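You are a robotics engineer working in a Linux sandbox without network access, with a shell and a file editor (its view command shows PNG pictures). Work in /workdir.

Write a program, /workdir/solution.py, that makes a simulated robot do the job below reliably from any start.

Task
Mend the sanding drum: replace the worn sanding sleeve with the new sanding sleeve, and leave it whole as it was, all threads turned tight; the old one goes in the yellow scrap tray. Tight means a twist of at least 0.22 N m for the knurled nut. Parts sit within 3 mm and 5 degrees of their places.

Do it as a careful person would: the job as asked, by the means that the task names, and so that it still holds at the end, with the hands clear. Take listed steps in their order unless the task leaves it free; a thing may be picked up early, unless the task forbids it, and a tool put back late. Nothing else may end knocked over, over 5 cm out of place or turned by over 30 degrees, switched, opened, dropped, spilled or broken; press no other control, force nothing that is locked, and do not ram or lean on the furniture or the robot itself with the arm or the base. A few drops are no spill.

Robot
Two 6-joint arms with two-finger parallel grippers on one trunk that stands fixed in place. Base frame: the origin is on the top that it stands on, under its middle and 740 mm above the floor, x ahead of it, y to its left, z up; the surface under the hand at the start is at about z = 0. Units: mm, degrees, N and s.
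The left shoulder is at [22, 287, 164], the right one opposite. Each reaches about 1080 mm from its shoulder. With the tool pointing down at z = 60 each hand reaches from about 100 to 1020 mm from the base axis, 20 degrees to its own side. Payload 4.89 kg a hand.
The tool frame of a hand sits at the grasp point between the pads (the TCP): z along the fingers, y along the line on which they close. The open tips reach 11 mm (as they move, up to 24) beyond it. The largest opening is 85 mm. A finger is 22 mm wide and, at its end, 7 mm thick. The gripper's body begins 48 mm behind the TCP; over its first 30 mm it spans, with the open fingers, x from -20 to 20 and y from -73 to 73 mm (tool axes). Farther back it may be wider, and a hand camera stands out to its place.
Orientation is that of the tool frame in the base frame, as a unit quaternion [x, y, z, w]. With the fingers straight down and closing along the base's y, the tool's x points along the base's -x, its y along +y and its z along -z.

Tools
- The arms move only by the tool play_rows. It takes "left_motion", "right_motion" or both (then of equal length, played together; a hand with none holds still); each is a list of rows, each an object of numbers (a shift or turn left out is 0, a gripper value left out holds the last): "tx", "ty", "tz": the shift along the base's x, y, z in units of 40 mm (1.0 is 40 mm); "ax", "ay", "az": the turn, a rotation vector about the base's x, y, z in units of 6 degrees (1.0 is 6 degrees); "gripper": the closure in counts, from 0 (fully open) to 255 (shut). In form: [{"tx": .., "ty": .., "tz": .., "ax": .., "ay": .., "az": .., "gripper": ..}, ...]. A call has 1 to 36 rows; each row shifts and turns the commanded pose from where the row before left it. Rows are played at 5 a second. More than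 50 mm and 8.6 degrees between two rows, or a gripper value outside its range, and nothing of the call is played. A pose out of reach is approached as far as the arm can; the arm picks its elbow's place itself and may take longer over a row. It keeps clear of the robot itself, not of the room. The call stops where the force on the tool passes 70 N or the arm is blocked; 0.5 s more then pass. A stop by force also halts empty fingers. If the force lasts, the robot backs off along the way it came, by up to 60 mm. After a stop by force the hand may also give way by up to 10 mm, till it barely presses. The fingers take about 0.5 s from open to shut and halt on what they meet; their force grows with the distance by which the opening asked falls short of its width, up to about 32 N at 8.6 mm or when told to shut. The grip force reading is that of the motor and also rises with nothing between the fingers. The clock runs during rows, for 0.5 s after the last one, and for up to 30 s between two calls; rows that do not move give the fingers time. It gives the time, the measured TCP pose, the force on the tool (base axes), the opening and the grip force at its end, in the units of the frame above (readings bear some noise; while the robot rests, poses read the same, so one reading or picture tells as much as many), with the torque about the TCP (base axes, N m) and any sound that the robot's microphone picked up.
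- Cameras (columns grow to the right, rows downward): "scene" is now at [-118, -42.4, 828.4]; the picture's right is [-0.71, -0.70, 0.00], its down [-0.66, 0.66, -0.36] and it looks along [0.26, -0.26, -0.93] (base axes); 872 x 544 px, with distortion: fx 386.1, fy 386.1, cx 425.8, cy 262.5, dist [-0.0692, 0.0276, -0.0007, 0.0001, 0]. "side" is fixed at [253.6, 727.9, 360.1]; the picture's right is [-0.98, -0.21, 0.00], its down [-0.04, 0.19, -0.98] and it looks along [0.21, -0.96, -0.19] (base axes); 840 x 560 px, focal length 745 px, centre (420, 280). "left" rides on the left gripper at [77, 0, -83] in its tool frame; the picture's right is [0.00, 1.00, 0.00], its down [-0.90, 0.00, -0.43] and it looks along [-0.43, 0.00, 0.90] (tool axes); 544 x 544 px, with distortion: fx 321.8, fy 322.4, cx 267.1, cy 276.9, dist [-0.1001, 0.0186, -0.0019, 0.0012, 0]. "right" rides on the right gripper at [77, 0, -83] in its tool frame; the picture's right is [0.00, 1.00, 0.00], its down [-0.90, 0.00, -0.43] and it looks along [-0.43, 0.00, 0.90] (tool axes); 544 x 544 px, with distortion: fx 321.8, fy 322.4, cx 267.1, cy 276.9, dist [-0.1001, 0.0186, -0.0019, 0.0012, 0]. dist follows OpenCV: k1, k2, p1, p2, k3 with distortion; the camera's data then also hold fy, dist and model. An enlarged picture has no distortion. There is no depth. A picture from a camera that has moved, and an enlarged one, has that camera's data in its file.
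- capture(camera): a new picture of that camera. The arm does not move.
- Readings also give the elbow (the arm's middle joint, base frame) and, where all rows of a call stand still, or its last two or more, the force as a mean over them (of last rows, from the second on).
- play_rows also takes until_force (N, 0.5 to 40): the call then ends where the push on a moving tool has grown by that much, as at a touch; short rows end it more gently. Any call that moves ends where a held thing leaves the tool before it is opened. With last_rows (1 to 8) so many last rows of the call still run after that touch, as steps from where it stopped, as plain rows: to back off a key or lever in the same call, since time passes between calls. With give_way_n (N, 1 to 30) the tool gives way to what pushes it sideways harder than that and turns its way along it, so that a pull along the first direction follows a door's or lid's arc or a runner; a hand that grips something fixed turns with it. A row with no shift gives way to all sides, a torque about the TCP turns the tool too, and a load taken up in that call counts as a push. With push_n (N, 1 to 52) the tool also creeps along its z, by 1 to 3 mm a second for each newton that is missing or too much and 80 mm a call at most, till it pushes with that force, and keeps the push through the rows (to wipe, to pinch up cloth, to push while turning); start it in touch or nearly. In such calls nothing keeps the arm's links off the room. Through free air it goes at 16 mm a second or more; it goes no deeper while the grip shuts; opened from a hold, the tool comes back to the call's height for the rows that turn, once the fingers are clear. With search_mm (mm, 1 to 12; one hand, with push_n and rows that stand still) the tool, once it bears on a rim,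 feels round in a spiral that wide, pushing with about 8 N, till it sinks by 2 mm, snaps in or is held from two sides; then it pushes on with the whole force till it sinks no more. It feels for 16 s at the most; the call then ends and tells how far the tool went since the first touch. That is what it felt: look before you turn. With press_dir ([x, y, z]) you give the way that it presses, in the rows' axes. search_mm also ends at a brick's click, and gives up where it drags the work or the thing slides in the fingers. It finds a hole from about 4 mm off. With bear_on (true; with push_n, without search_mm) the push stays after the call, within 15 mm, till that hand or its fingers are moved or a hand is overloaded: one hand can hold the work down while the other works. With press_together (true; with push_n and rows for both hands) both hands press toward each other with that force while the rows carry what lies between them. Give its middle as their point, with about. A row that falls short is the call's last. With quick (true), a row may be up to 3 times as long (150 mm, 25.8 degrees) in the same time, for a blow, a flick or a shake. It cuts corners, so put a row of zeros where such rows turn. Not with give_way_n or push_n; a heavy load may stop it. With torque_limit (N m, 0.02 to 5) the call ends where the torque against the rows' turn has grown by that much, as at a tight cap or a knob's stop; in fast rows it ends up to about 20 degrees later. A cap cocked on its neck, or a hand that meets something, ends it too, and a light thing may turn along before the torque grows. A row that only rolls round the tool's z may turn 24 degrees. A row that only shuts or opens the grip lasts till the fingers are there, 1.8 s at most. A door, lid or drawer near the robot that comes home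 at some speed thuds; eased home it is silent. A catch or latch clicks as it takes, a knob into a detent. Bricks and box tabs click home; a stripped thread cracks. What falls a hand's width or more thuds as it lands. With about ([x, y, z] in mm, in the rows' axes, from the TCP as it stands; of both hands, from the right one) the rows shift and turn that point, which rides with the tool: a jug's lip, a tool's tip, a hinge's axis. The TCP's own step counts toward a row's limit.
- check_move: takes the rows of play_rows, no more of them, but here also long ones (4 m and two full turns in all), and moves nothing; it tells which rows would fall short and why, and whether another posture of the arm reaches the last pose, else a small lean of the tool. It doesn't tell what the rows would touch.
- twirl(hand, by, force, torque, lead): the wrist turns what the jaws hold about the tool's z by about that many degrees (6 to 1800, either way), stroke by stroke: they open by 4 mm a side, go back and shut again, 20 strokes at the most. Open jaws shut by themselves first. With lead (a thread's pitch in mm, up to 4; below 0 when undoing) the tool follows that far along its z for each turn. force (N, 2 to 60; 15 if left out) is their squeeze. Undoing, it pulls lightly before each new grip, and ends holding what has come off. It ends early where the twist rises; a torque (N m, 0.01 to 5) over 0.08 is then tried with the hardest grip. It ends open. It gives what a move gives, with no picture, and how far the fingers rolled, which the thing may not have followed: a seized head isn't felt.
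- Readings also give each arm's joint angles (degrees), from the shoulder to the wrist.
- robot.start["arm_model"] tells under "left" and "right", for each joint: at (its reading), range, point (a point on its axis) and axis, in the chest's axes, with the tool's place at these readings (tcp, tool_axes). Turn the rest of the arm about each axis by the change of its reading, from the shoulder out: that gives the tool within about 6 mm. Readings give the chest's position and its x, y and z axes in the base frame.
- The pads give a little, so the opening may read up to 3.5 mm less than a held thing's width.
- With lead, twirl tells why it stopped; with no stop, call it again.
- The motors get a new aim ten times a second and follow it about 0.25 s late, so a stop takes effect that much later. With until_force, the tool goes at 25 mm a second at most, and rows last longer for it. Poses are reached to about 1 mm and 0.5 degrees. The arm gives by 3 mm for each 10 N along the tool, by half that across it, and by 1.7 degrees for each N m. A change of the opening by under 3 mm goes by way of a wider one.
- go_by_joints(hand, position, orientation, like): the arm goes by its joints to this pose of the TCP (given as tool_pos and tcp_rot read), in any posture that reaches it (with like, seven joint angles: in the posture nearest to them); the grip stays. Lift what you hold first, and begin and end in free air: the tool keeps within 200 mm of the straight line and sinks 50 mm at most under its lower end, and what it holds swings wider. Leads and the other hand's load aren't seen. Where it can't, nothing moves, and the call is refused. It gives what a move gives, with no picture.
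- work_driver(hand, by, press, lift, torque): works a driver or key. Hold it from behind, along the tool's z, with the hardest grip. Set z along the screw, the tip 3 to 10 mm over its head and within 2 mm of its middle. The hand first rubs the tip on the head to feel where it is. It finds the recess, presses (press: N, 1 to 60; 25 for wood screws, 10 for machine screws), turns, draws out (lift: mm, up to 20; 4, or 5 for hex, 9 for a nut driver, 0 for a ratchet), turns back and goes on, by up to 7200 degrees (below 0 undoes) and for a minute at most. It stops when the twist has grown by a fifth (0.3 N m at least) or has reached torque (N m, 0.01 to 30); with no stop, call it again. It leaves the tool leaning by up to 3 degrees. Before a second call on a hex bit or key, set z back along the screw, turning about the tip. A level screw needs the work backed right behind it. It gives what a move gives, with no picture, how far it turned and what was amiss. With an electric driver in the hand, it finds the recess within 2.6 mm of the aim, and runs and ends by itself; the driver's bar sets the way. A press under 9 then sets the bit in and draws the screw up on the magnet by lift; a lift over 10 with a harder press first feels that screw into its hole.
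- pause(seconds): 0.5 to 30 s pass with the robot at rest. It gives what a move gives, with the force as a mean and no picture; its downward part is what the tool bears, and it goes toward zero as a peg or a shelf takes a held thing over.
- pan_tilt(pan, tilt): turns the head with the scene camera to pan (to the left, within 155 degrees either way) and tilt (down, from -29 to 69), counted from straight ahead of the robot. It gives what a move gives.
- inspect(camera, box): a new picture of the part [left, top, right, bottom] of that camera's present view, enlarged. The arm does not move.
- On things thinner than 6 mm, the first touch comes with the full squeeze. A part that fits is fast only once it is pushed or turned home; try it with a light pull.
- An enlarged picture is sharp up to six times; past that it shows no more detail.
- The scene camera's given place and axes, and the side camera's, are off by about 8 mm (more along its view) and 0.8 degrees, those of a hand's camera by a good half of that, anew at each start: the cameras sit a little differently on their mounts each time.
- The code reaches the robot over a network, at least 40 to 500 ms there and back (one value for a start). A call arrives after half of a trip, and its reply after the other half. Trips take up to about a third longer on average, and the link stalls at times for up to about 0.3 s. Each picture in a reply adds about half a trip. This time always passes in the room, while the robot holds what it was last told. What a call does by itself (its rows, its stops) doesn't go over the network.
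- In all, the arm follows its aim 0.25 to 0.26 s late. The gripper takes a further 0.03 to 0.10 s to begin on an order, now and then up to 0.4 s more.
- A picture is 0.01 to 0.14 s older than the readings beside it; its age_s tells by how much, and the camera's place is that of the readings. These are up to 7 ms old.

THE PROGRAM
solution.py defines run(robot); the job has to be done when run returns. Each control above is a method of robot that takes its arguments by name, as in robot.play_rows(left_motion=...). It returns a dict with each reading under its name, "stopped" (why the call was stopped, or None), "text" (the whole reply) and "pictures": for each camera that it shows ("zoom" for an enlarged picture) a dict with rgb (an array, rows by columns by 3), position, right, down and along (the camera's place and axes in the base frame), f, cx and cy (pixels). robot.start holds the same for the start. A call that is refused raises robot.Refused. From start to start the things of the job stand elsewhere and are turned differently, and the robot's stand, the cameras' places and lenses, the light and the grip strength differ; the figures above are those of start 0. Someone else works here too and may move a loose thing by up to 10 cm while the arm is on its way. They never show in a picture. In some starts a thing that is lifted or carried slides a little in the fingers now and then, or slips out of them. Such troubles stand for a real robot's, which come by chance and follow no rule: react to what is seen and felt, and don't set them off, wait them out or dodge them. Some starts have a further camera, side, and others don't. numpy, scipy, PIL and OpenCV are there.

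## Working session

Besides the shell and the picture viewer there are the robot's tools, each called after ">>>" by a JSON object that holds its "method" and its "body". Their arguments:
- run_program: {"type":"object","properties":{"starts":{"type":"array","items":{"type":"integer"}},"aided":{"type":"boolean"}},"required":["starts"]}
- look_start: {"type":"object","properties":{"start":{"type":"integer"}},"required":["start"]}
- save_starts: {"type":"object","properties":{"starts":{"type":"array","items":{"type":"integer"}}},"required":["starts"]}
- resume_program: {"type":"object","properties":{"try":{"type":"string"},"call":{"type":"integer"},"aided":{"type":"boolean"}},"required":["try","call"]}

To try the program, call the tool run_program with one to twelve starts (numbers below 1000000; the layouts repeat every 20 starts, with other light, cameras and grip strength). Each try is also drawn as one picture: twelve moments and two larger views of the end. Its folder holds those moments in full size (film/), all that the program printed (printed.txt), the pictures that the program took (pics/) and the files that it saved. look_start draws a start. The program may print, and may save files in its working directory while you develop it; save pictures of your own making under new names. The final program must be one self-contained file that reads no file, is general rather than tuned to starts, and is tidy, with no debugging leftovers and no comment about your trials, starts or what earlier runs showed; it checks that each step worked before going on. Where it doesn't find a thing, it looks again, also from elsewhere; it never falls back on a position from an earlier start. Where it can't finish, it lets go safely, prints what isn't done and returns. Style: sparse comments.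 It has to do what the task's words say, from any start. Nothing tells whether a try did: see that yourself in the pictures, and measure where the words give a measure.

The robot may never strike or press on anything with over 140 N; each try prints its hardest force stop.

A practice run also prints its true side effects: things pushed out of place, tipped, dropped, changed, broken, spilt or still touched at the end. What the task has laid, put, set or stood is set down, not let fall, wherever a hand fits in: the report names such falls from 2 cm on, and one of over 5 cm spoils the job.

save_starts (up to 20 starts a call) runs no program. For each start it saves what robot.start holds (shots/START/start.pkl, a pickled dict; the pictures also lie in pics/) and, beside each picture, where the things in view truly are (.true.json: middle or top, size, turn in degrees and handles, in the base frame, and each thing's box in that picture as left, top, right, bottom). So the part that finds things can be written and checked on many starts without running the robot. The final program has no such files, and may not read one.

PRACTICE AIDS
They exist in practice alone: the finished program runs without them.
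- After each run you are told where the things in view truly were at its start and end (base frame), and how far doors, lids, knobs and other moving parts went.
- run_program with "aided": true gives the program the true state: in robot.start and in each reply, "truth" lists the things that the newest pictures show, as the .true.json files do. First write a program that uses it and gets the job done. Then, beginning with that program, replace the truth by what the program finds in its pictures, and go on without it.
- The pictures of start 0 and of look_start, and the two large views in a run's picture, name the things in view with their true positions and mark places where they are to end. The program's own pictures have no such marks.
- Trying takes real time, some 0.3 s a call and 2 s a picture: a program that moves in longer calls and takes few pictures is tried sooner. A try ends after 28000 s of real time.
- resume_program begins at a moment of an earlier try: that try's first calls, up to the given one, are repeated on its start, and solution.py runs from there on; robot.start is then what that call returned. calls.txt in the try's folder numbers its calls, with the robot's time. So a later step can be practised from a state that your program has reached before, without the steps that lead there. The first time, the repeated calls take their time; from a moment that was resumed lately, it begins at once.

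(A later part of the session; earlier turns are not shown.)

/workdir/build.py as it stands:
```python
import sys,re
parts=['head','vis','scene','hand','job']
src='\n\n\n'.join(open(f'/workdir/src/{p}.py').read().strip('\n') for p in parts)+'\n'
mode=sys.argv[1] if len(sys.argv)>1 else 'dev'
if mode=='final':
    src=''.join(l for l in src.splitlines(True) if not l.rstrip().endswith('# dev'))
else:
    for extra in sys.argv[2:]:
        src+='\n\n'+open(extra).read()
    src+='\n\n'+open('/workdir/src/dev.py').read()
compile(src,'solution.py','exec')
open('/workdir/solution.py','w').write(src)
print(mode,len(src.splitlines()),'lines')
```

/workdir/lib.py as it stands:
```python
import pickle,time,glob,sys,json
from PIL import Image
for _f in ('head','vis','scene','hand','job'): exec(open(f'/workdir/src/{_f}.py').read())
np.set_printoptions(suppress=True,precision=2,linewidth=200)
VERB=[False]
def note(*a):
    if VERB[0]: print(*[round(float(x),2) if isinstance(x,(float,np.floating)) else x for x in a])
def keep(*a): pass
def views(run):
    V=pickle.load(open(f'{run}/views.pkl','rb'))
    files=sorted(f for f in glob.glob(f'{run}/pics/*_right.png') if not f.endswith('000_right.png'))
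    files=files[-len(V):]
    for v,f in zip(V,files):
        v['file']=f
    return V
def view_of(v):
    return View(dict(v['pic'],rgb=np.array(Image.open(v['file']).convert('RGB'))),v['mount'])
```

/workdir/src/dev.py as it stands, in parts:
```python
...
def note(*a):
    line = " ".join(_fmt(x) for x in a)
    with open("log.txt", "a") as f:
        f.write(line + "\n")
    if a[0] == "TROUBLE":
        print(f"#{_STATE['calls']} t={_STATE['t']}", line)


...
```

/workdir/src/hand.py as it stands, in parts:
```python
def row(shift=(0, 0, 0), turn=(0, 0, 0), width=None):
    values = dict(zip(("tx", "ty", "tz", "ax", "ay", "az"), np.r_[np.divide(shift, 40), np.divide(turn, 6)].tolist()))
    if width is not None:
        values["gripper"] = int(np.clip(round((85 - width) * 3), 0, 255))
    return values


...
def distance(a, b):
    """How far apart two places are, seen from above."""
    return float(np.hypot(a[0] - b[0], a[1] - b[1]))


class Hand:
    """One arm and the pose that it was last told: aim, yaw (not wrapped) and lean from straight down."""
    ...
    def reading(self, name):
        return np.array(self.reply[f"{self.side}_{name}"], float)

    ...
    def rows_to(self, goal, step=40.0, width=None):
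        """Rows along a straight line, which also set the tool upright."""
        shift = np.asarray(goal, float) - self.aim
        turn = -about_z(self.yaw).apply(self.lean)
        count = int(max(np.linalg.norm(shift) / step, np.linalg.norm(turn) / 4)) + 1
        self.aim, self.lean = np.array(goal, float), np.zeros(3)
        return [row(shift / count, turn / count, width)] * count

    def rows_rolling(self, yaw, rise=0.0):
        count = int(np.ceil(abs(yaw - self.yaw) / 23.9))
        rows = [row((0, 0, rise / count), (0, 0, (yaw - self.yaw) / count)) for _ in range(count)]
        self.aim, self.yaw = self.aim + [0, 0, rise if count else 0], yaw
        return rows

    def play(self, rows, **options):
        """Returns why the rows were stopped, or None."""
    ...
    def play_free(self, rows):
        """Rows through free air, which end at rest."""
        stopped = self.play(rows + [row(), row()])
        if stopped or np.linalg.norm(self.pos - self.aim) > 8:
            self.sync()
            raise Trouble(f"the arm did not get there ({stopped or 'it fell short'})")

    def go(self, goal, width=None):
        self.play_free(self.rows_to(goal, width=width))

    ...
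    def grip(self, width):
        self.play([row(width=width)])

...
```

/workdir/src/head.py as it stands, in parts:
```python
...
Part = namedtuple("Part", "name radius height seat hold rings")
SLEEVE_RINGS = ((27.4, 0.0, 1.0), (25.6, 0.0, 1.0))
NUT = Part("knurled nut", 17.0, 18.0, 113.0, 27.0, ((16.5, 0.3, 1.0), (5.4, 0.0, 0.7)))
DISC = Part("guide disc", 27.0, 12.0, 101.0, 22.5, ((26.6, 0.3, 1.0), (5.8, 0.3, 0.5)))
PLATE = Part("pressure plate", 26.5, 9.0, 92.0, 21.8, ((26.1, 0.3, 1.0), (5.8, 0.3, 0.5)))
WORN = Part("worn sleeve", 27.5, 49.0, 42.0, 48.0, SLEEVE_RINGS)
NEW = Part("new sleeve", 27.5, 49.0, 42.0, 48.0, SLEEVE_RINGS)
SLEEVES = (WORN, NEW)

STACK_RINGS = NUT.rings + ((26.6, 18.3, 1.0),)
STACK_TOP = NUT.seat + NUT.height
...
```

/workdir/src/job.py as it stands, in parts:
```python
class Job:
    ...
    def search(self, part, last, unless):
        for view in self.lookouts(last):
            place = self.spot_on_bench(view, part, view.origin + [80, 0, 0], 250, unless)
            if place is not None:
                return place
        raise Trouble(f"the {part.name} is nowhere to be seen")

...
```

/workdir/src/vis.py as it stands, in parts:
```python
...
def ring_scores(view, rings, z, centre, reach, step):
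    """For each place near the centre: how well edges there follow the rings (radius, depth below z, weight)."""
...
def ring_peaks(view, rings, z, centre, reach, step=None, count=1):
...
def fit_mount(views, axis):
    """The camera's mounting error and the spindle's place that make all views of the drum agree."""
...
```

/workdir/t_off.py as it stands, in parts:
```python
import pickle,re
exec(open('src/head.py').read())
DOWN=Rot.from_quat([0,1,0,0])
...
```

View /workdir/v/a.png

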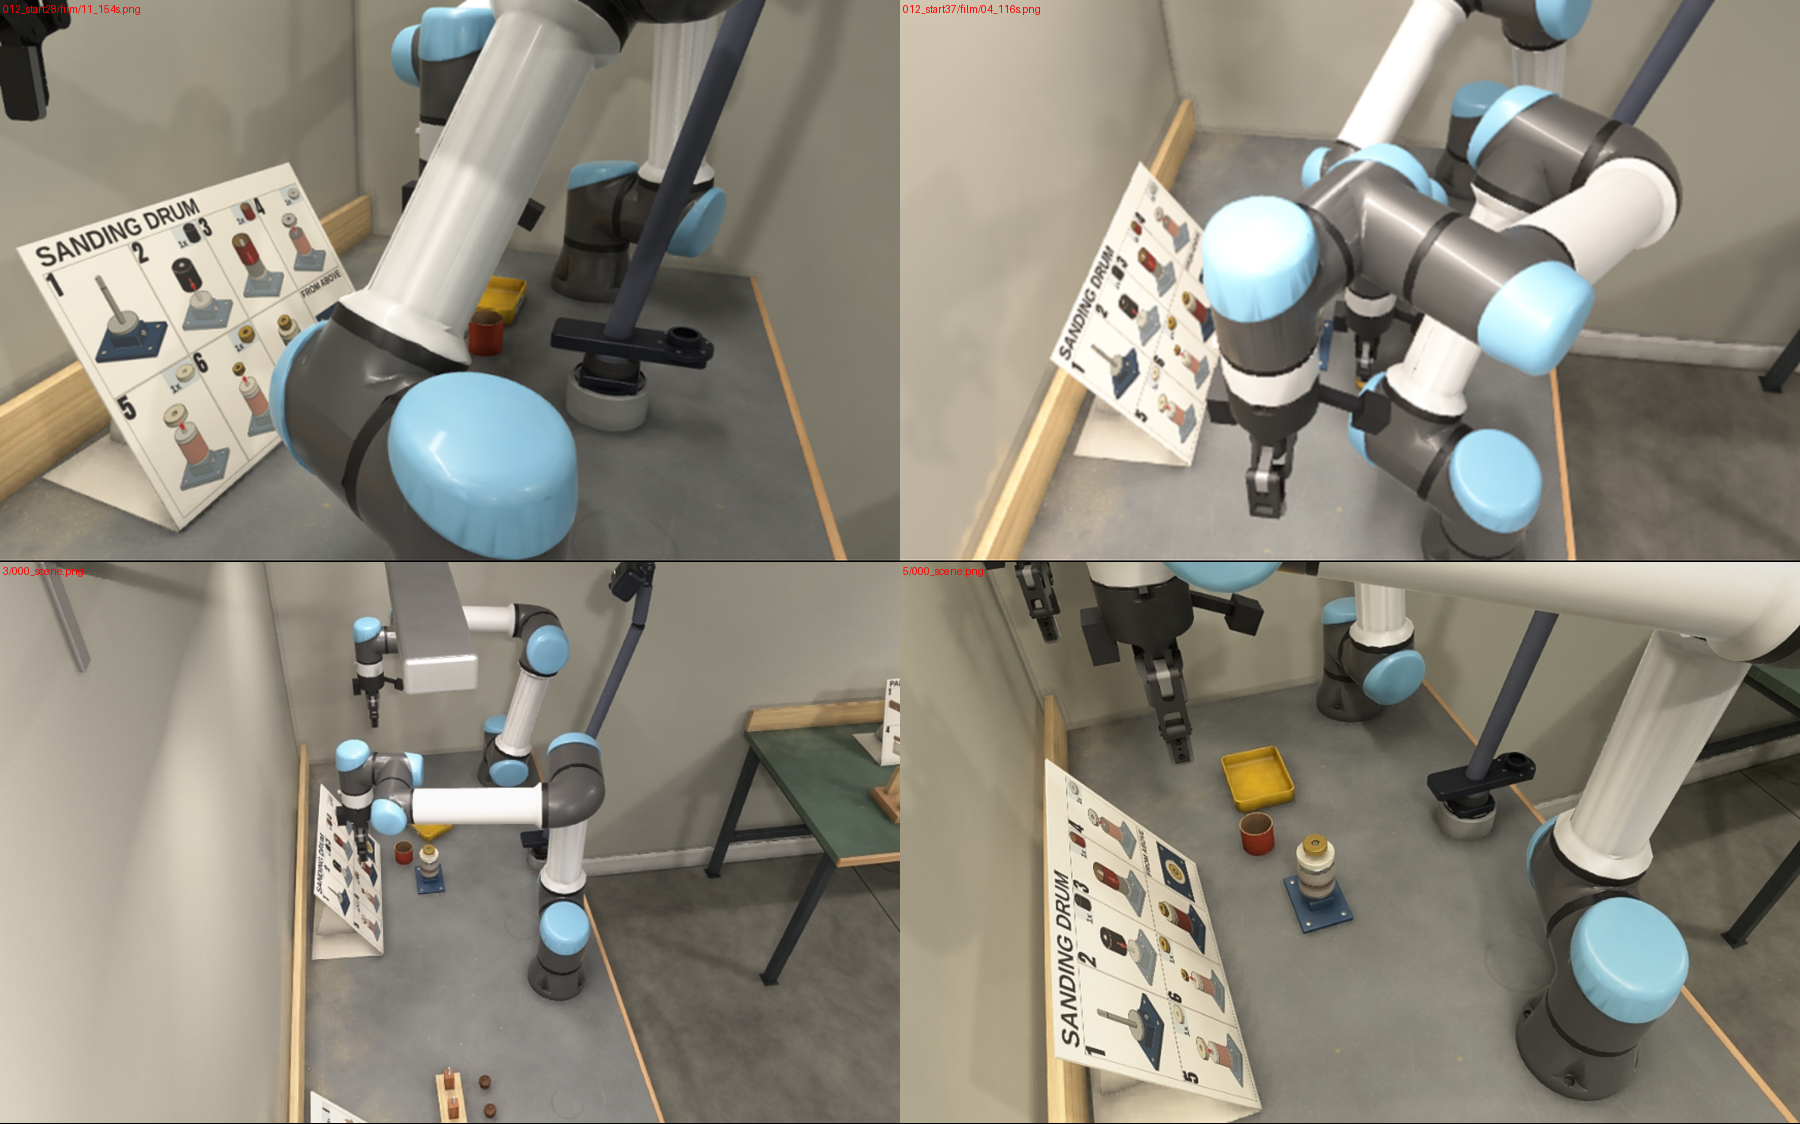

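```bash
cd /workdir && cat > exp.py <<'E'
def run(robot):
    L,R=Hand(robot,'left'),Hand(robot,'right')
    L.play_free(L.rows_to([*L.aim[:2],420]))
    R.go([*R.aim[:2],400]); R.go([330,-60,400]); R.go([330,-60,200])
    f=open('map.txt','w')
    for pose in ([620,330,420],[450,420,420],[110,620,420]):
        L.play_free(L.rows_to(pose))
        f.write(f"left {pose} {L.reading('joint angles')} elbow {L.reading('elbow')}\n")
        for x in (110,140,170,200,240,300):
            line=''
            for y in (-140,-70,0,50,100,150,200,250):
                d=np.array([x,y,200.])-R.aim
                rows=[row(d/4)]*4+[row((0,0,-88))]*2
                t=robot.check_move(right_motion=rows)['text']
                open('texts.txt','a').write(f'{pose} {x} {y} {t}\n')
                import re
                m=re.search(r'row (\d)',t)
                line+=' %6s'%('ok' if not m else m.group(1)+('arm' if 'other arm' in t else 'oth'))
            f.write(f'{x:4d}{line}\n')
    f.close()
E
python3 build.py dev exp.py
```

```text
dev 895 lines
```

>>> {"method": "run_program", "body": {"starts": [28], "aided": true}}

```text
start 28: the program crashed; ended at 11 s after 5 calls; force stops 1, the hardest at 88 N; side effects: none; picture: runs/013_start28/film.png
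truly, at the start (base frame, mm): new sanding sleeve middle [188.0, -118.0, 25.0], turned 101.0 degrees; pressure plate middle [200.0, 32.0, 97.0], turned -90.0 degrees; guide disc middle [200.0, 32.0, 107.0], turned -90.0 degrees; knurled nut middle [200.0, 32.0, 122.0], turned -90.0 degrees; worn sanding sleeve middle [200.0, 32.0, 67.0], turned -90.0 degrees; drum scrap top [220.0, -268.0, 4.0], turned -90.0 degrees; leaflet middle [437.0, 140.0, 133.0], turned -96.0 degrees; yellow scrap tray middle [220.0, -268.0, 15.0], turned -90.0 degrees
truly, at the end (base frame, mm): new sanding sleeve middle [188.0, -118.0, 25.0], turned 101.0 degrees; pressure plate middle [200.0, 32.0, 97.0], turned -90.0 degrees; guide disc middle [200.0, 32.0, 107.0], turned -90.0 degrees; knurled nut middle [200.0, 32.0, 122.0], turned -90.0 degrees; worn sanding sleeve middle [200.0, 32.0, 67.0], turned -90.0 degrees; drum scrap top [220.0, -268.0, 4.0], turned -90.0 degrees; leaflet middle [437.0, 140.0, 133.0], turned -96.0 degrees; yellow scrap tray middle [220.0, -268.0, 15.0], turned -90.0 degrees
t 10.7 calls 5
Traceback (most recent call last):
  File "solution.py", line 893, in run
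    _run(_Proxy(robot))
    ~~~~^^^^^^^^^^^^^^^
  File "solution.py", line 817, in run
    L.play_free(L.rows_to(pose))
    ~~~~~~~~~~~^^^^^^^^^^^^^^^^^
  File "solution.py", line 366, in play_free
    raise Trouble(f"the arm did not get there ({stopped or 'it fell short'})")
<run_path>.Trouble: the arm did not get there (stopped in row 7 (left hand): the force on the tool passed its limit at 88 N (the readings are from after the stop); the commanded pose is now the measured one)
```

```bash
cd /workdir && cat runs/013_start28/map.txt; grep -v 'would play\|reach' runs/013_start28/texts.txt | head -3; cut -c1-330 runs/013_start28/texts.txt | sed -n '1,8p'
```

```text
grep: runs/013_start28/texts.txt: No such file or directory
cut: runs/013_start28/texts.txt: No such file or directory
```

```bash
cd /workdir && cat runs/013_start28/log.txt | cut -c1-200
```

```text
  #1 play_ left_mo=3 t=1.4 p=464.1 -433.9 322.6 e=0.0 0.0 0.0 F=-0.2 0.3 0.8 Mz=0.01 w=84.9 ff=0.2  
  #2 play_ right_m=4 t=3.0 p=463.6 -435.1 399.5 e=0.0 0.0 0.0 F=0.1 -0.1 0.5 Mz=0.03 w=84.9 ff=0.0  
  #3 play_ right_m=12 t=6.2 p=329.5 -57.3 400.3 e=0.0 0.0 0.0 F=0.4 0.3 -0.4 Mz=0.01 w=84.9 ff=0.1  
  #4 play_ right_m=8 t=8.7 p=329.0 -59.0 200.4 e=0.0 0.0 0.0 F=-1.5 -1.2 -0.3 Mz=-0.01 w=84.9 ff=0.1  
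  #5 play_ left_mo=10 t=10.7 p=329.5 -58.8 200.4 e=0.0 0.0 0.0 F=-0.1 0.0 0.3 Mz=0.02 w=84.9 ff=0.1 stopped in row 7 (left hand): the force on the tool passed its limit at 88 N (the readings are from 
```

View /workdir/runs/013_start28/film.png

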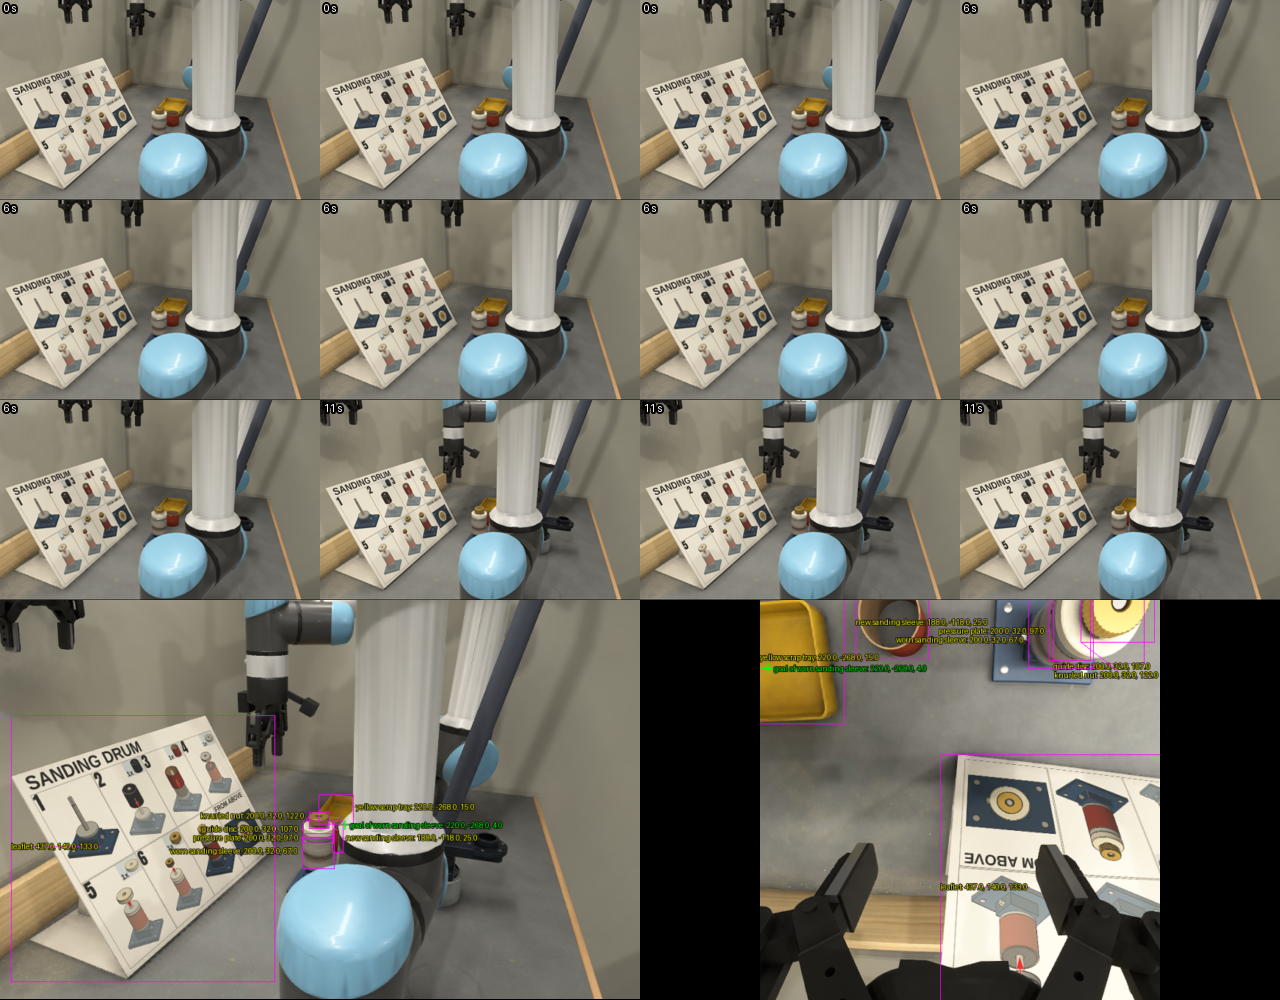

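```bash
cd /workdir && sed -i 's/for pose in (\[620,330,420\],\[450,420,420\],\[110,620,420\])/for pose in ([450,260,420],[450,420,420],[300,540,420],[110,620,420])/' exp.py && python3 build.py dev exp.py
```

```text
dev 895 lines
```

>>> {"method": "run_program", "body": {"starts": [28], "aided": true}}

```text
start 28: the program ran to its end; ended at 82 s after 200 calls; force stops 0; side effects: none; picture: runs/014_start28/film.png
truly, at the start (base frame, mm): new sanding sleeve middle [188.0, -118.0, 25.0], turned 101.0 degrees; pressure plate middle [200.0, 32.0, 97.0], turned -90.0 degrees; guide disc middle [200.0, 32.0, 107.0], turned -90.0 degrees; knurled nut middle [200.0, 32.0, 122.0], turned -90.0 degrees; worn sanding sleeve middle [200.0, 32.0, 67.0], turned -90.0 degrees; drum scrap top [220.0, -268.0, 4.0], turned -90.0 degrees; leaflet middle [437.0, 140.0, 133.0], turned -96.0 degrees; yellow scrap tray middle [220.0, -268.0, 15.0], turned -90.0 degrees
truly, at the end (base frame, mm): new sanding sleeve middle [188.0, -118.0, 25.0], turned 101.0 degrees; pressure plate middle [200.0, 32.0, 97.0], turned -90.0 degrees; guide disc middle [200.0, 32.0, 107.0], turned -90.0 degrees; knurled nut middle [200.0, 32.0, 122.0], turned -90.0 degrees; worn sanding sleeve middle [200.0, 32.0, 67.0], turned -90.0 degrees; drum scrap top [220.0, -268.0, 4.0], turned -90.0 degrees; leaflet middle [437.0, 140.0, 133.0], turned -96.0 degrees; yellow scrap tray middle [220.0, -268.0, 15.0], turned -90.0 degrees; corner post middle [228.0, 697.0, 54.0], turned -90.0 degrees; corner post middle [228.0, 767.0, 54.0], turned -90.0 degrees; post rack middle [228.0, 732.0, 10.0], turned -90.0 degrees
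t 65.8 calls 200
```

```bash
cd /workdir && cat runs/014_start28/map.txt; cut -c1-330 runs/014_start28/texts.txt | sed -n '1,8p'
```

```text
left [450, 260, 420] [  3.8 -11.4   0.   89.2  78.   89.9   3.9] elbow [-24.  419.  581.7]
 110     ok     ok     ok     ok     ok   5arm   4arm   4arm
 140     ok     ok     ok     ok     ok     ok   5arm   4arm
 170     ok     ok     ok     ok     ok     ok   5arm   5arm
 200     ok     ok     ok     ok     ok     ok     ok   5arm
 240     ok     ok     ok     ok     ok     ok     ok     ok
 300     ok     ok     ok     ok     ok     ok     ok     ok
left [450, 420, 420] [-20.1 -15.7   0.   92.5  76.8  89.9 -20.1] elbow [-47.1 372.  573.1]
 110     ok     ok     ok     ok     ok   4arm   4arm   3arm
 140     ok     ok     ok     ok     ok   4arm   4arm   4arm
 170     ok     ok     ok     ok     ok     ok   4arm   4arm
 200     ok     ok     ok     ok     ok     ok   5arm   4arm
 240     ok     ok     ok     ok     ok     ok     ok   5arm
 300     ok     ok     ok     ok     ok     ok     ok     ok
left [300, 540, 420] [-56.9 -33.1   0.  101.8  68.6  89.9 -56.9] elbow [-59.2 222.8 520.6]
 110     ok     ok     ok   4arm   4arm   3arm   3arm   3arm
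 140     ok     ok     ok   4arm   4arm   4arm   3arm   3arm
 170     ok     ok     ok     ok   4arm   4arm   4arm   3arm
 200     ok     ok     ok     ok     ok   4arm   4arm   4arm
 240     ok     ok     ok     ok     ok     ok   5arm   4arm
 300     ok     ok     ok     ok     ok     ok     ok   5arm
left [110, 620, 420] [-116.3  -42.6    0.   104.3   61.7   89.9 -116.3] elbow [193.9 164.9 476.8]
 110     ok     ok     ok     ok     ok   3arm   2arm   2arm
 140     ok     ok     ok     ok   4arm   3arm   2arm   2arm
 170     ok     ok     ok     ok   4arm   3arm   2arm   2arm
 200     ok     ok     ok     ok   4arm   3arm   3arm   2arm
 240     ok     ok     ok     ok   4arm   3arm   3arm   2arm
 300     ok     ok     ok     ok   4arm   4arm   3arm   3arm
[450, 260, 420] 110 -140 every row is in reach
[450, 260, 420] 110 -70 every row is in reach
[450, 260, 420] 110 0 every row is in reach
[450, 260, 420] 110 50 every row is in reach
[450, 260, 420] 110 100 every row is in reach
[450, 260, 420] 110 150 right hand would fall short: row 5, 6 (row 5: the arm would meet the other arm; short by 73.0 mm and 0.0 degrees; another posture of the arm reaches the last pose)
[450, 260, 420] 110 200 right hand would fall short: row 4, 5, 6 (row 4: the arm would meet the other arm; short by 23.0 mm and 0.0 degrees; no clear posture reaches the last pose from here; it does with the tool turned by [21.0, 21.0, 0.0] degrees about the base axes)
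[450, 260, 420] 110 250 right hand would fall short: row 4, 5, 6 (row 4: the arm would meet the other arm; short by 50.0 mm and 0.0 degrees; no clear posture reaches the last pose from here)
```

```bash
cd /workdir && cat > exp.py <<'E'
def run(robot):
    import re
    L,R=Hand(robot,'left'),Hand(robot,'right')
    def yaw():
        t=[t for t in robot.capture(camera='right')['truth'] if t['name']=='knurled nut'][0]; return t['yaw'],t['centre'][2]
    R.grip(0)
    note('start',yaw())
    for k in range(9):
        R.play(R.rows_rolling(R.yaw-1.5)+[row()]*2)
        r=robot.pause(seconds=0.6)
        note('Mz',r['right_moment'][2],'yaw',yaw())
        if abs(r['right_moment'][2])>0.6: break
    R.grip(55); R.go([350,82,200]); R.play_free(R.rows_rolling(0)); R.go([330,-60,200])
    f=open('map.txt','w')
    for pose in ([450,430,420],[450,340,420],[450,260,420]):
        L.play_free(L.rows_to(pose))
        f.write(f"left {pose}\n")
        for x in (170,220,300,380,460):
            line=''
            for y in (100,150,200,250):
                d=np.array([x,y,310.])-R.aim
                rows=[row(d/2)]*2+[row((0,0,-110)),row((0,0,-175))]
                t=robot.check_move(right_motion=rows[:1]+[row(d/2-[0,0,110]),row((0,0,-175)),row((0,0,285))])['text']
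                m=re.search(r'short: row ([\d, ]+)',t)
                line+=' %9s'%('ok' if not m else m.group(1).replace(' ',''))
            f.write(f'{x:4d}{line}\n')
    f.close()
E
python3 build.py dev exp.py; grep -n "search" runs/012_start37/log.txt | cut -c100-600; sed -n '226,229p' runs/012_start37/calls.txt
```

```text
dev 902 lines
0.7 Mz=0.01 w=53.5 ff=9.0 stopped in row 2 (right hand): it sank and bears again, or is held from two sides; the commanded pose is now the measured one [the right tool went since the first touch: [-1.1, 1.0, -6.1]]

.8 -0.5 Mz=0.0 w=33.7 ff=30.4 stopped in row 2 (right hand): it sank and bears again, or is held from two sides; the commanded pose is now the measured one [the right tool went since the first touch: [0.0, 0.0, -0.5]]

226 459.4 s play_rows
227 460.5 s play_rows
228 507.4 s twirl
229 509.0 s play_rows
```

>>> {"method": "resume_program", "body": {"try": "012_start37", "call": 228, "aided": true}}

```text
start 37: the program ran to its end; ended at 550 s after 96 calls; force stops 0; side effects: none; picture: runs/015_start37/film.png
truly, at the start (base frame, mm): new sanding sleeve middle [429.0, 120.0, 25.0], turned -93.0 degrees; pressure plate middle [350.0, 82.0, 97.0], turned -90.0 degrees; guide disc middle [350.0, 82.0, 107.0], turned -90.0 degrees; knurled nut middle [350.0, 82.0, 122.0], turned -90.0 degrees; worn sanding sleeve middle [350.0, 82.0, 67.0], turned -90.0 degrees; leaflet middle [598.0, 137.0, 133.0], turned -89.0 degrees; yellow scrap tray middle [285.0, -152.0, 15.0], turned 2.0 degrees
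truly, at the end (base frame, mm): rubber drum middle [350.0, 82.0, 67.0], turned -90.0 degrees; new sanding sleeve middle [349.0, 82.0, 67.0], turned -81.0 degrees; pressure plate middle [430.0, -33.0, 5.0], turned -90.0 degrees; guide disc middle [230.0, 1.0, 6.0], turned -82.0 degrees; knurled nut middle [241.0, 160.0, 9.0], turned -154.0 degrees; worn sanding sleeve middle [283.0, -154.0, 29.0], turned -90.0 degrees; drum scrap top [285.0, -152.0, 4.0], turned 2.0 degrees; yellow scrap tray middle [285.0, -152.0, 15.0], turned 2.0 degrees; leaflet middle [598.0, 137.0, 133.0], turned -89.0 degrees
t 545.4 calls 96
```

```bash
cd /workdir; cat runs/015_start37/map.txt; grep -v '#' runs/015_start37/log.txt; grep twirl runs/012_start37/log.txt
```

```text
left [450, 430, 420]
 170        ok        ok     2,3,4     2,3,4
 220        ok        ok       3,4       3,4
 300        ok        ok        ok        ok
 380        ok        ok        ok        ok
 460        ok        ok        ok        ok
left [450, 340, 420]
 170        ok        ok       3,4     2,3,4
 220        ok        ok        ok       3,4
 300        ok        ok        ok        ok
 380        ok        ok        ok        ok
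 460        ok        ok        ok     2,3,4
left [450, 260, 420]
 170        ok        ok       3,4       3,4
 220        ok        ok        ok       3,4
 300        ok        ok        ok        ok
 380        ok        ok        ok       2,4
 460        ok     2,3,4     2,3,4     2,3,4
start [-154.00 9.00]
Mz 0.00 yaw [-154.00 9.00]
Mz -0.01 yaw [-154.00 9.00]
Mz 0.10 yaw [-154.00 9.00]
Mz 0.05 yaw [-154.00 9.00]
Mz 0.04 yaw [-154.00 9.00]
Mz 0.02 yaw [-154.00 9.00]
Mz -0.04 yaw [-154.00 9.00]
Mz -0.02 yaw [-154.00 9.00]
Mz 0.03 yaw [-154.00 9.00]
  #228 twirl hand=right by=720 force=15 torque=0.4 lead=1.5 t=507.4 p=350.1 82.0 140.6 e=0.3 0.0 48.5 F=0.3 -0.1 -0.7 Mz=0.02 w=50.4 ff=0.0 the twist at the wrist rose to the torque asked for [fingers rolled: 546.0 strokes: 6]
```

```bash
cd /workdir && cat > t_hold.py <<'E'
from lib import *
P={p.name:p for p in (NUT,DISC,PLATE,WORN,NEW)}
for run in sys.argv[1:]:
  for n,v in enumerate(views(run)):
    if 'check_hold' not in v['where']: continue
    part=P[v['held']]; view=view_of(v)
    under=v['tcp']+v['held_at']
    T=[t for t in v['truth'] if t['name'].split()[0]==part.name.split()[0]][0]
    true=np.array(T['centre'])-[0,0,part.height/2]-under
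    t0=time.time()
    res=[]
    for dz in np.arange(-10,6.1,0.5):
        f=ring_peaks(view,part.rings,under[2]+part.height+dz,under[:2],8)
        if f: res.append((f[0][1],*(f[0][0]-under[:2]),dz))
    print(run[-8:],n,part.name,'true',true,T['tilt'],'fit',np.array(max(res)),'flat',np.array([r for r in res if r[3]==0][0]),round(time.time()-t0,2))
E
python3 t_hold.py runs/012_start37 runs/012_start28
```

```text
_start37 8 knurled nut true [-0.1  0.2 -1. ] 0 fit [ 0.54  0.64  0.42 -0.5 ] flat [0.52 0.92 0.7  0.  ] 0.79
_start37 12 guide disc true [-0.1   0.3  -0.15] 0 fit [ 0.42  0.76  0.15 -1.5 ] flat [ 0.4  -0.1   0.45  0.  ] 1.09
_start37 16 pressure plate true [ 0.4   0.2  -0.35] 0 fit [ 0.57  0.82 -0.09 -1.  ] flat [ 0.53  0.05 -0.06  0.  ] 1.19
_start37 22 worn sleeve true [-0.2   0.4   1.35] 0 fit [ 0.63  3.15 -0.27 -1.5 ] flat [ 0.47  1.92 -0.31  0.  ] 2.27
_start37 27 new sleeve true [-0.8 -0.3 -6.2] 0 fit [ 0.63  2.32 -0.22 -9.5 ] flat [ 0.28 -3.89  2.15  0.  ] 1.98
_start37 30 new sleeve true [-1.6 -0.2  0.6] 0 fit [ 0.66  1.98 -0.26 -3.  ] flat [ 0.49 -1.17  0.78  0.  ] 2.53
_start37 34 pressure plate true [ 0.5 -0.3 -0.6] 0 fit [ 0.59  1.22 -0.14 -1.  ] flat [ 0.56  0.46 -0.13  0.  ] 1.13
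_start37 38 guide disc true [ 0.1  0.4 -0.1] 0 fit [ 0.43  1.45  0.11 -1.5 ] flat [0.42 0.61 0.49 0.  ] 1.2
_start37 42 knurled nut true [-0.5 -0.2  0.2] 1 fit [ 0.59 -0.51  0.32  0.5 ] flat [ 0.59 -0.13  0.28  0.  ] 0.74
_start28 8 knurled nut true [-0.7 -0.1 -1. ] 0 fit [0.54 0.75 1.88 1.  ] flat [0.53 0.3  1.29 0.  ] 0.78
_start28 12 guide disc true [ 0.9  -0.3  -1.65] 0 fit [ 0.5   2.78 -0.34 -4.  ] flat [ 0.45 -1.05  0.44  0.  ] 1.22
```

```bash
cd /workdir && cat > t_rad.py <<'E'
from lib import *
import matplotlib; 
E
cat > t_rad.py <<'E'
from lib import *
P={p.name.split()[0]:p for p in (NUT,DISC,PLATE,WORN,NEW)}
acc={}
for run in sys.argv[1:]:
  for n,v in enumerate(views(run)):
    if v['where'][-1] not in('locate','grasp'): continue
    for T in v['truth']:
        part=P.get(T['name'].split()[0])
        if not part or distance(T['centre'],v['tcp'])>6: continue
        top=T['foot_top_z'][1]
        if not (v['tcp'][2]-top<65 and max(t['foot_top_z'][1] for t in v['truth'] if t['name'].split()[0] in P and distance(t['centre'],v['tcp'])<6)==top): continue
        view=view_of(v)
        out=[]
        for rs in (np.arange(part.radius-3.5,part.radius+0.8,0.1),np.arange(4.6,6.6,0.1)):
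            sc=np.array([ring_scores(view,((r,0,1),),top,T['centre'][:2],1.5,0.3)[0].max() for r in rs])
            pk=[(round(float(rs[i]),1),round(float(sc[i]),2)) for i in range(1,len(rs)-1) if sc[i]>=sc[max(i-3,0):i+4].max() and sc[i]>0.2]
            out.append(pk)
            if part in SLEEVES: break
        print(part.name[:9].ljust(9),'drum' if top>80 else 'bench',v['where'][-1],out)
E
python3 t_rad.py runs/012_start37 runs/012_start28 | sort
```

```text
guide dis bench grasp [[(26.4, 0.73)], [(5.0, 0.8), (5.9, 0.63)]]
guide dis bench locate [[(26.6, 0.84), (27.7, 0.52)], [(5.1, 0.87)]]
guide dis bench locate [[(26.7, 0.84)], [(5.1, 0.88)]]
guide dis drum grasp [[(26.5, 0.55)], [(4.8, 0.41), (5.3, 0.44), (6.3, 0.5)]]
guide dis drum grasp [[(26.5, 0.7)], [(5.4, 0.39), (6.2, 0.4)]]
guide dis drum locate [[(26.6, 0.69)], [(6.1, 0.47)]]
guide dis drum locate [[(26.6, 0.69)], [(6.2, 0.5)]]
guide dis drum locate [[(26.8, 0.69)], [(6.2, 0.46)]]
knurled n bench grasp [[(13.6, 0.23), (16.1, 0.58), (16.7, 0.62)], [(5.4, 0.68)]]
knurled n bench locate [[(16.7, 0.68)], [(5.7, 0.77)]]
knurled n bench locate [[(16.7, 0.7)], [(5.6, 0.78)]]
knurled n bench locate [[(16.8, 0.78)], [(5.4, 0.75)]]
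knurled n drum grasp [[(15.9, 0.47), (16.6, 0.5)], [(5.0, 0.66), (5.9, 0.67)]]
knurled n drum grasp [[(16.1, 0.57), (16.6, 0.54)], [(5.1, 0.74)]]
knurled n drum locate [[(16.2, 0.65), (16.7, 0.66)], [(4.9, 0.76), (5.5, 0.81)]]
knurled n drum locate [[(16.6, 0.6)], [(5.0, 0.72), (5.6, 0.69)]]
knurled n drum locate [[(16.7, 0.56)], [(4.9, 0.76), (5.5, 0.8)]]
knurled n drum locate [[(16.7, 0.61)], [(5.5, 0.83)]]
knurled n drum locate [[(16.7, 0.63)], [(5.5, 0.81)]]
new sleev bench grasp [[(24.7, 0.74), (25.6, 0.69), (26.6, 0.78)]]
new sleev bench grasp [[(24.9, 0.65), (25.8, 0.64), (26.7, 0.77)]]
new sleev bench locate [[(25.0, 0.82), (26.1, 0.75), (27.0, 0.72)]]
new sleev drum locate [[(25.1, 0.8), (26.0, 0.69), (27.0, 0.6)]]
pressure  bench grasp [[(25.9, 0.81)], [(5.0, 0.81)]]
pressure  bench locate [[(26.0, 0.79)], [(5.0, 0.82)]]
pressure  bench locate [[(26.0, 0.82)], [(5.0, 0.83)]]
pressure  drum grasp [[(26.1, 0.55)], [(5.8, 0.5)]]
pressure  drum locate [[(26.0, 0.54), (26.8, 0.42)], [(5.9, 0.49)]]
pressure  drum locate [[(26.1, 0.64), (26.9, 0.48)], [(6.1, 0.44)]]
worn slee bench locate [[(25.1, 0.83)]]
worn slee drum grasp [[(25.0, 0.73), (25.8, 0.59), (26.8, 0.61)]]
worn slee drum locate [[(25.0, 0.79), (25.9, 0.61), (27.0, 0.61)]]
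```

```bash
cd /workdir && python3 - <<'E'
s=open('src/head.py').read()
s=s.replace("((27.4, 0.0, 1.0), (25.6, 0.0, 1.0))","((26.9, 0, 1.0), (25.0, 0, 1.0))")
s=s.replace("((16.5, 0.3, 1.0), (5.4, 0.0, 0.7))","((16.7, 0, 1.0), (5.5, 0, 0.7))")
s=s.replace("((26.6, 0.3, 1.0), (5.8, 0.3, 0.5))","((26.55, 0, 1.0), (5.1, 0, 0.4))")
s=s.replace("((26.1, 0.3, 1.0), (5.8, 0.3, 0.5))","((26.0, 0, 1.0), (5.0, 0, 0.4))")
s=s.replace("((26.6, 18.3, 1.0),)","((26.55, 18, 1.0),)")
open('src/head.py','w').write(s)
E
python3 t_hold.py runs/012_start37 runs/012_start28
cat > t_cal2.py <<'E'
from lib import *
for run in sys.argv[1:]:
    V=views(run); c=[v for v in V if 'measure_drum' in v['where']]
    T=[t for t in c[0]['truth'] if t['name']=='knurled nut'][0]
    m,a=fit_mount([view_of(v) for v in c],c[0]['tcp'][:2])
    print(run,m,a-T['centre'][:2])
E
python3 t_cal2.py runs/012_start37 runs/012_start28
```

```text
_start37 8 knurled nut true [-0.1  0.2 -1. ] 0 fit [ 0.53 -0.3  -0.06 -2.  ] flat [0.48 0.99 0.73 0.  ] 0.68
_start37 12 guide disc true [-0.1   0.3  -0.15] 0 fit [ 0.45  0.25  0.1  -1.  ] flat [ 0.43 -0.4   0.27  0.  ] 1.03
_start37 16 pressure plate true [ 0.4   0.2  -0.35] 0 fit [ 0.57  0.52 -0.08 -1.  ] flat [ 0.53 -0.24 -0.03  0.  ] 1.06
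_start37 22 worn sleeve true [-0.2   0.4   1.35] 0 fit [ 0.62  1.33 -0.22  0.5 ] flat [ 0.61  1.75 -0.24  0.  ] 2.33
_start37 27 new sleeve true [-0.8 -0.3 -6.2] 0 fit [ 0.62  0.65 -0.18 -7.5 ] flat [ 0.33 -4.    1.48  0.  ] 2.42
_start37 30 new sleeve true [-1.6 -0.2  0.6] 0 fit [ 0.66  0.25 -0.21 -1.  ] flat [ 0.59 -0.54 -0.15  0.  ] 2.37
_start37 34 pressure plate true [ 0.5 -0.3 -0.6] 0 fit [ 0.58  0.9  -0.12 -1.  ] flat [ 0.55  0.15 -0.11  0.  ] 1.11
_start37 38 guide disc true [ 0.1  0.4 -0.1] 0 fit [ 0.48  1.19 -0.08 -1.5 ] flat [0.44 0.22 0.36 0.  ] 1.13
_start37 42 knurled nut true [-0.5 -0.2  0.2] 1 fit [ 0.58  0.54  0.22 -1.  ] flat [ 0.57 -0.21  0.31  0.  ] 0.71
_start28 8 knurled nut true [-0.7 -0.1 -1. ] 0 fit [ 0.53 -0.03  1.17 -0.5 ] flat [0.52 0.21 1.43 0.  ] 0.74
_start28 12 guide disc true [ 0.9  -0.3  -1.65] 0 fit [ 0.46  2.56 -0.36 -4.  ] flat [ 0.45 -1.45  0.42  0.  ] 1.1
runs/012_start37 [  0.06  -0.17 -10.85   0.44   0.33   0.17] [0.02 0.48]
runs/012_start28 [ 1.86  0.76 -2.78 -0.08 -0.44 -0.26] [-0.18  0.56]
```

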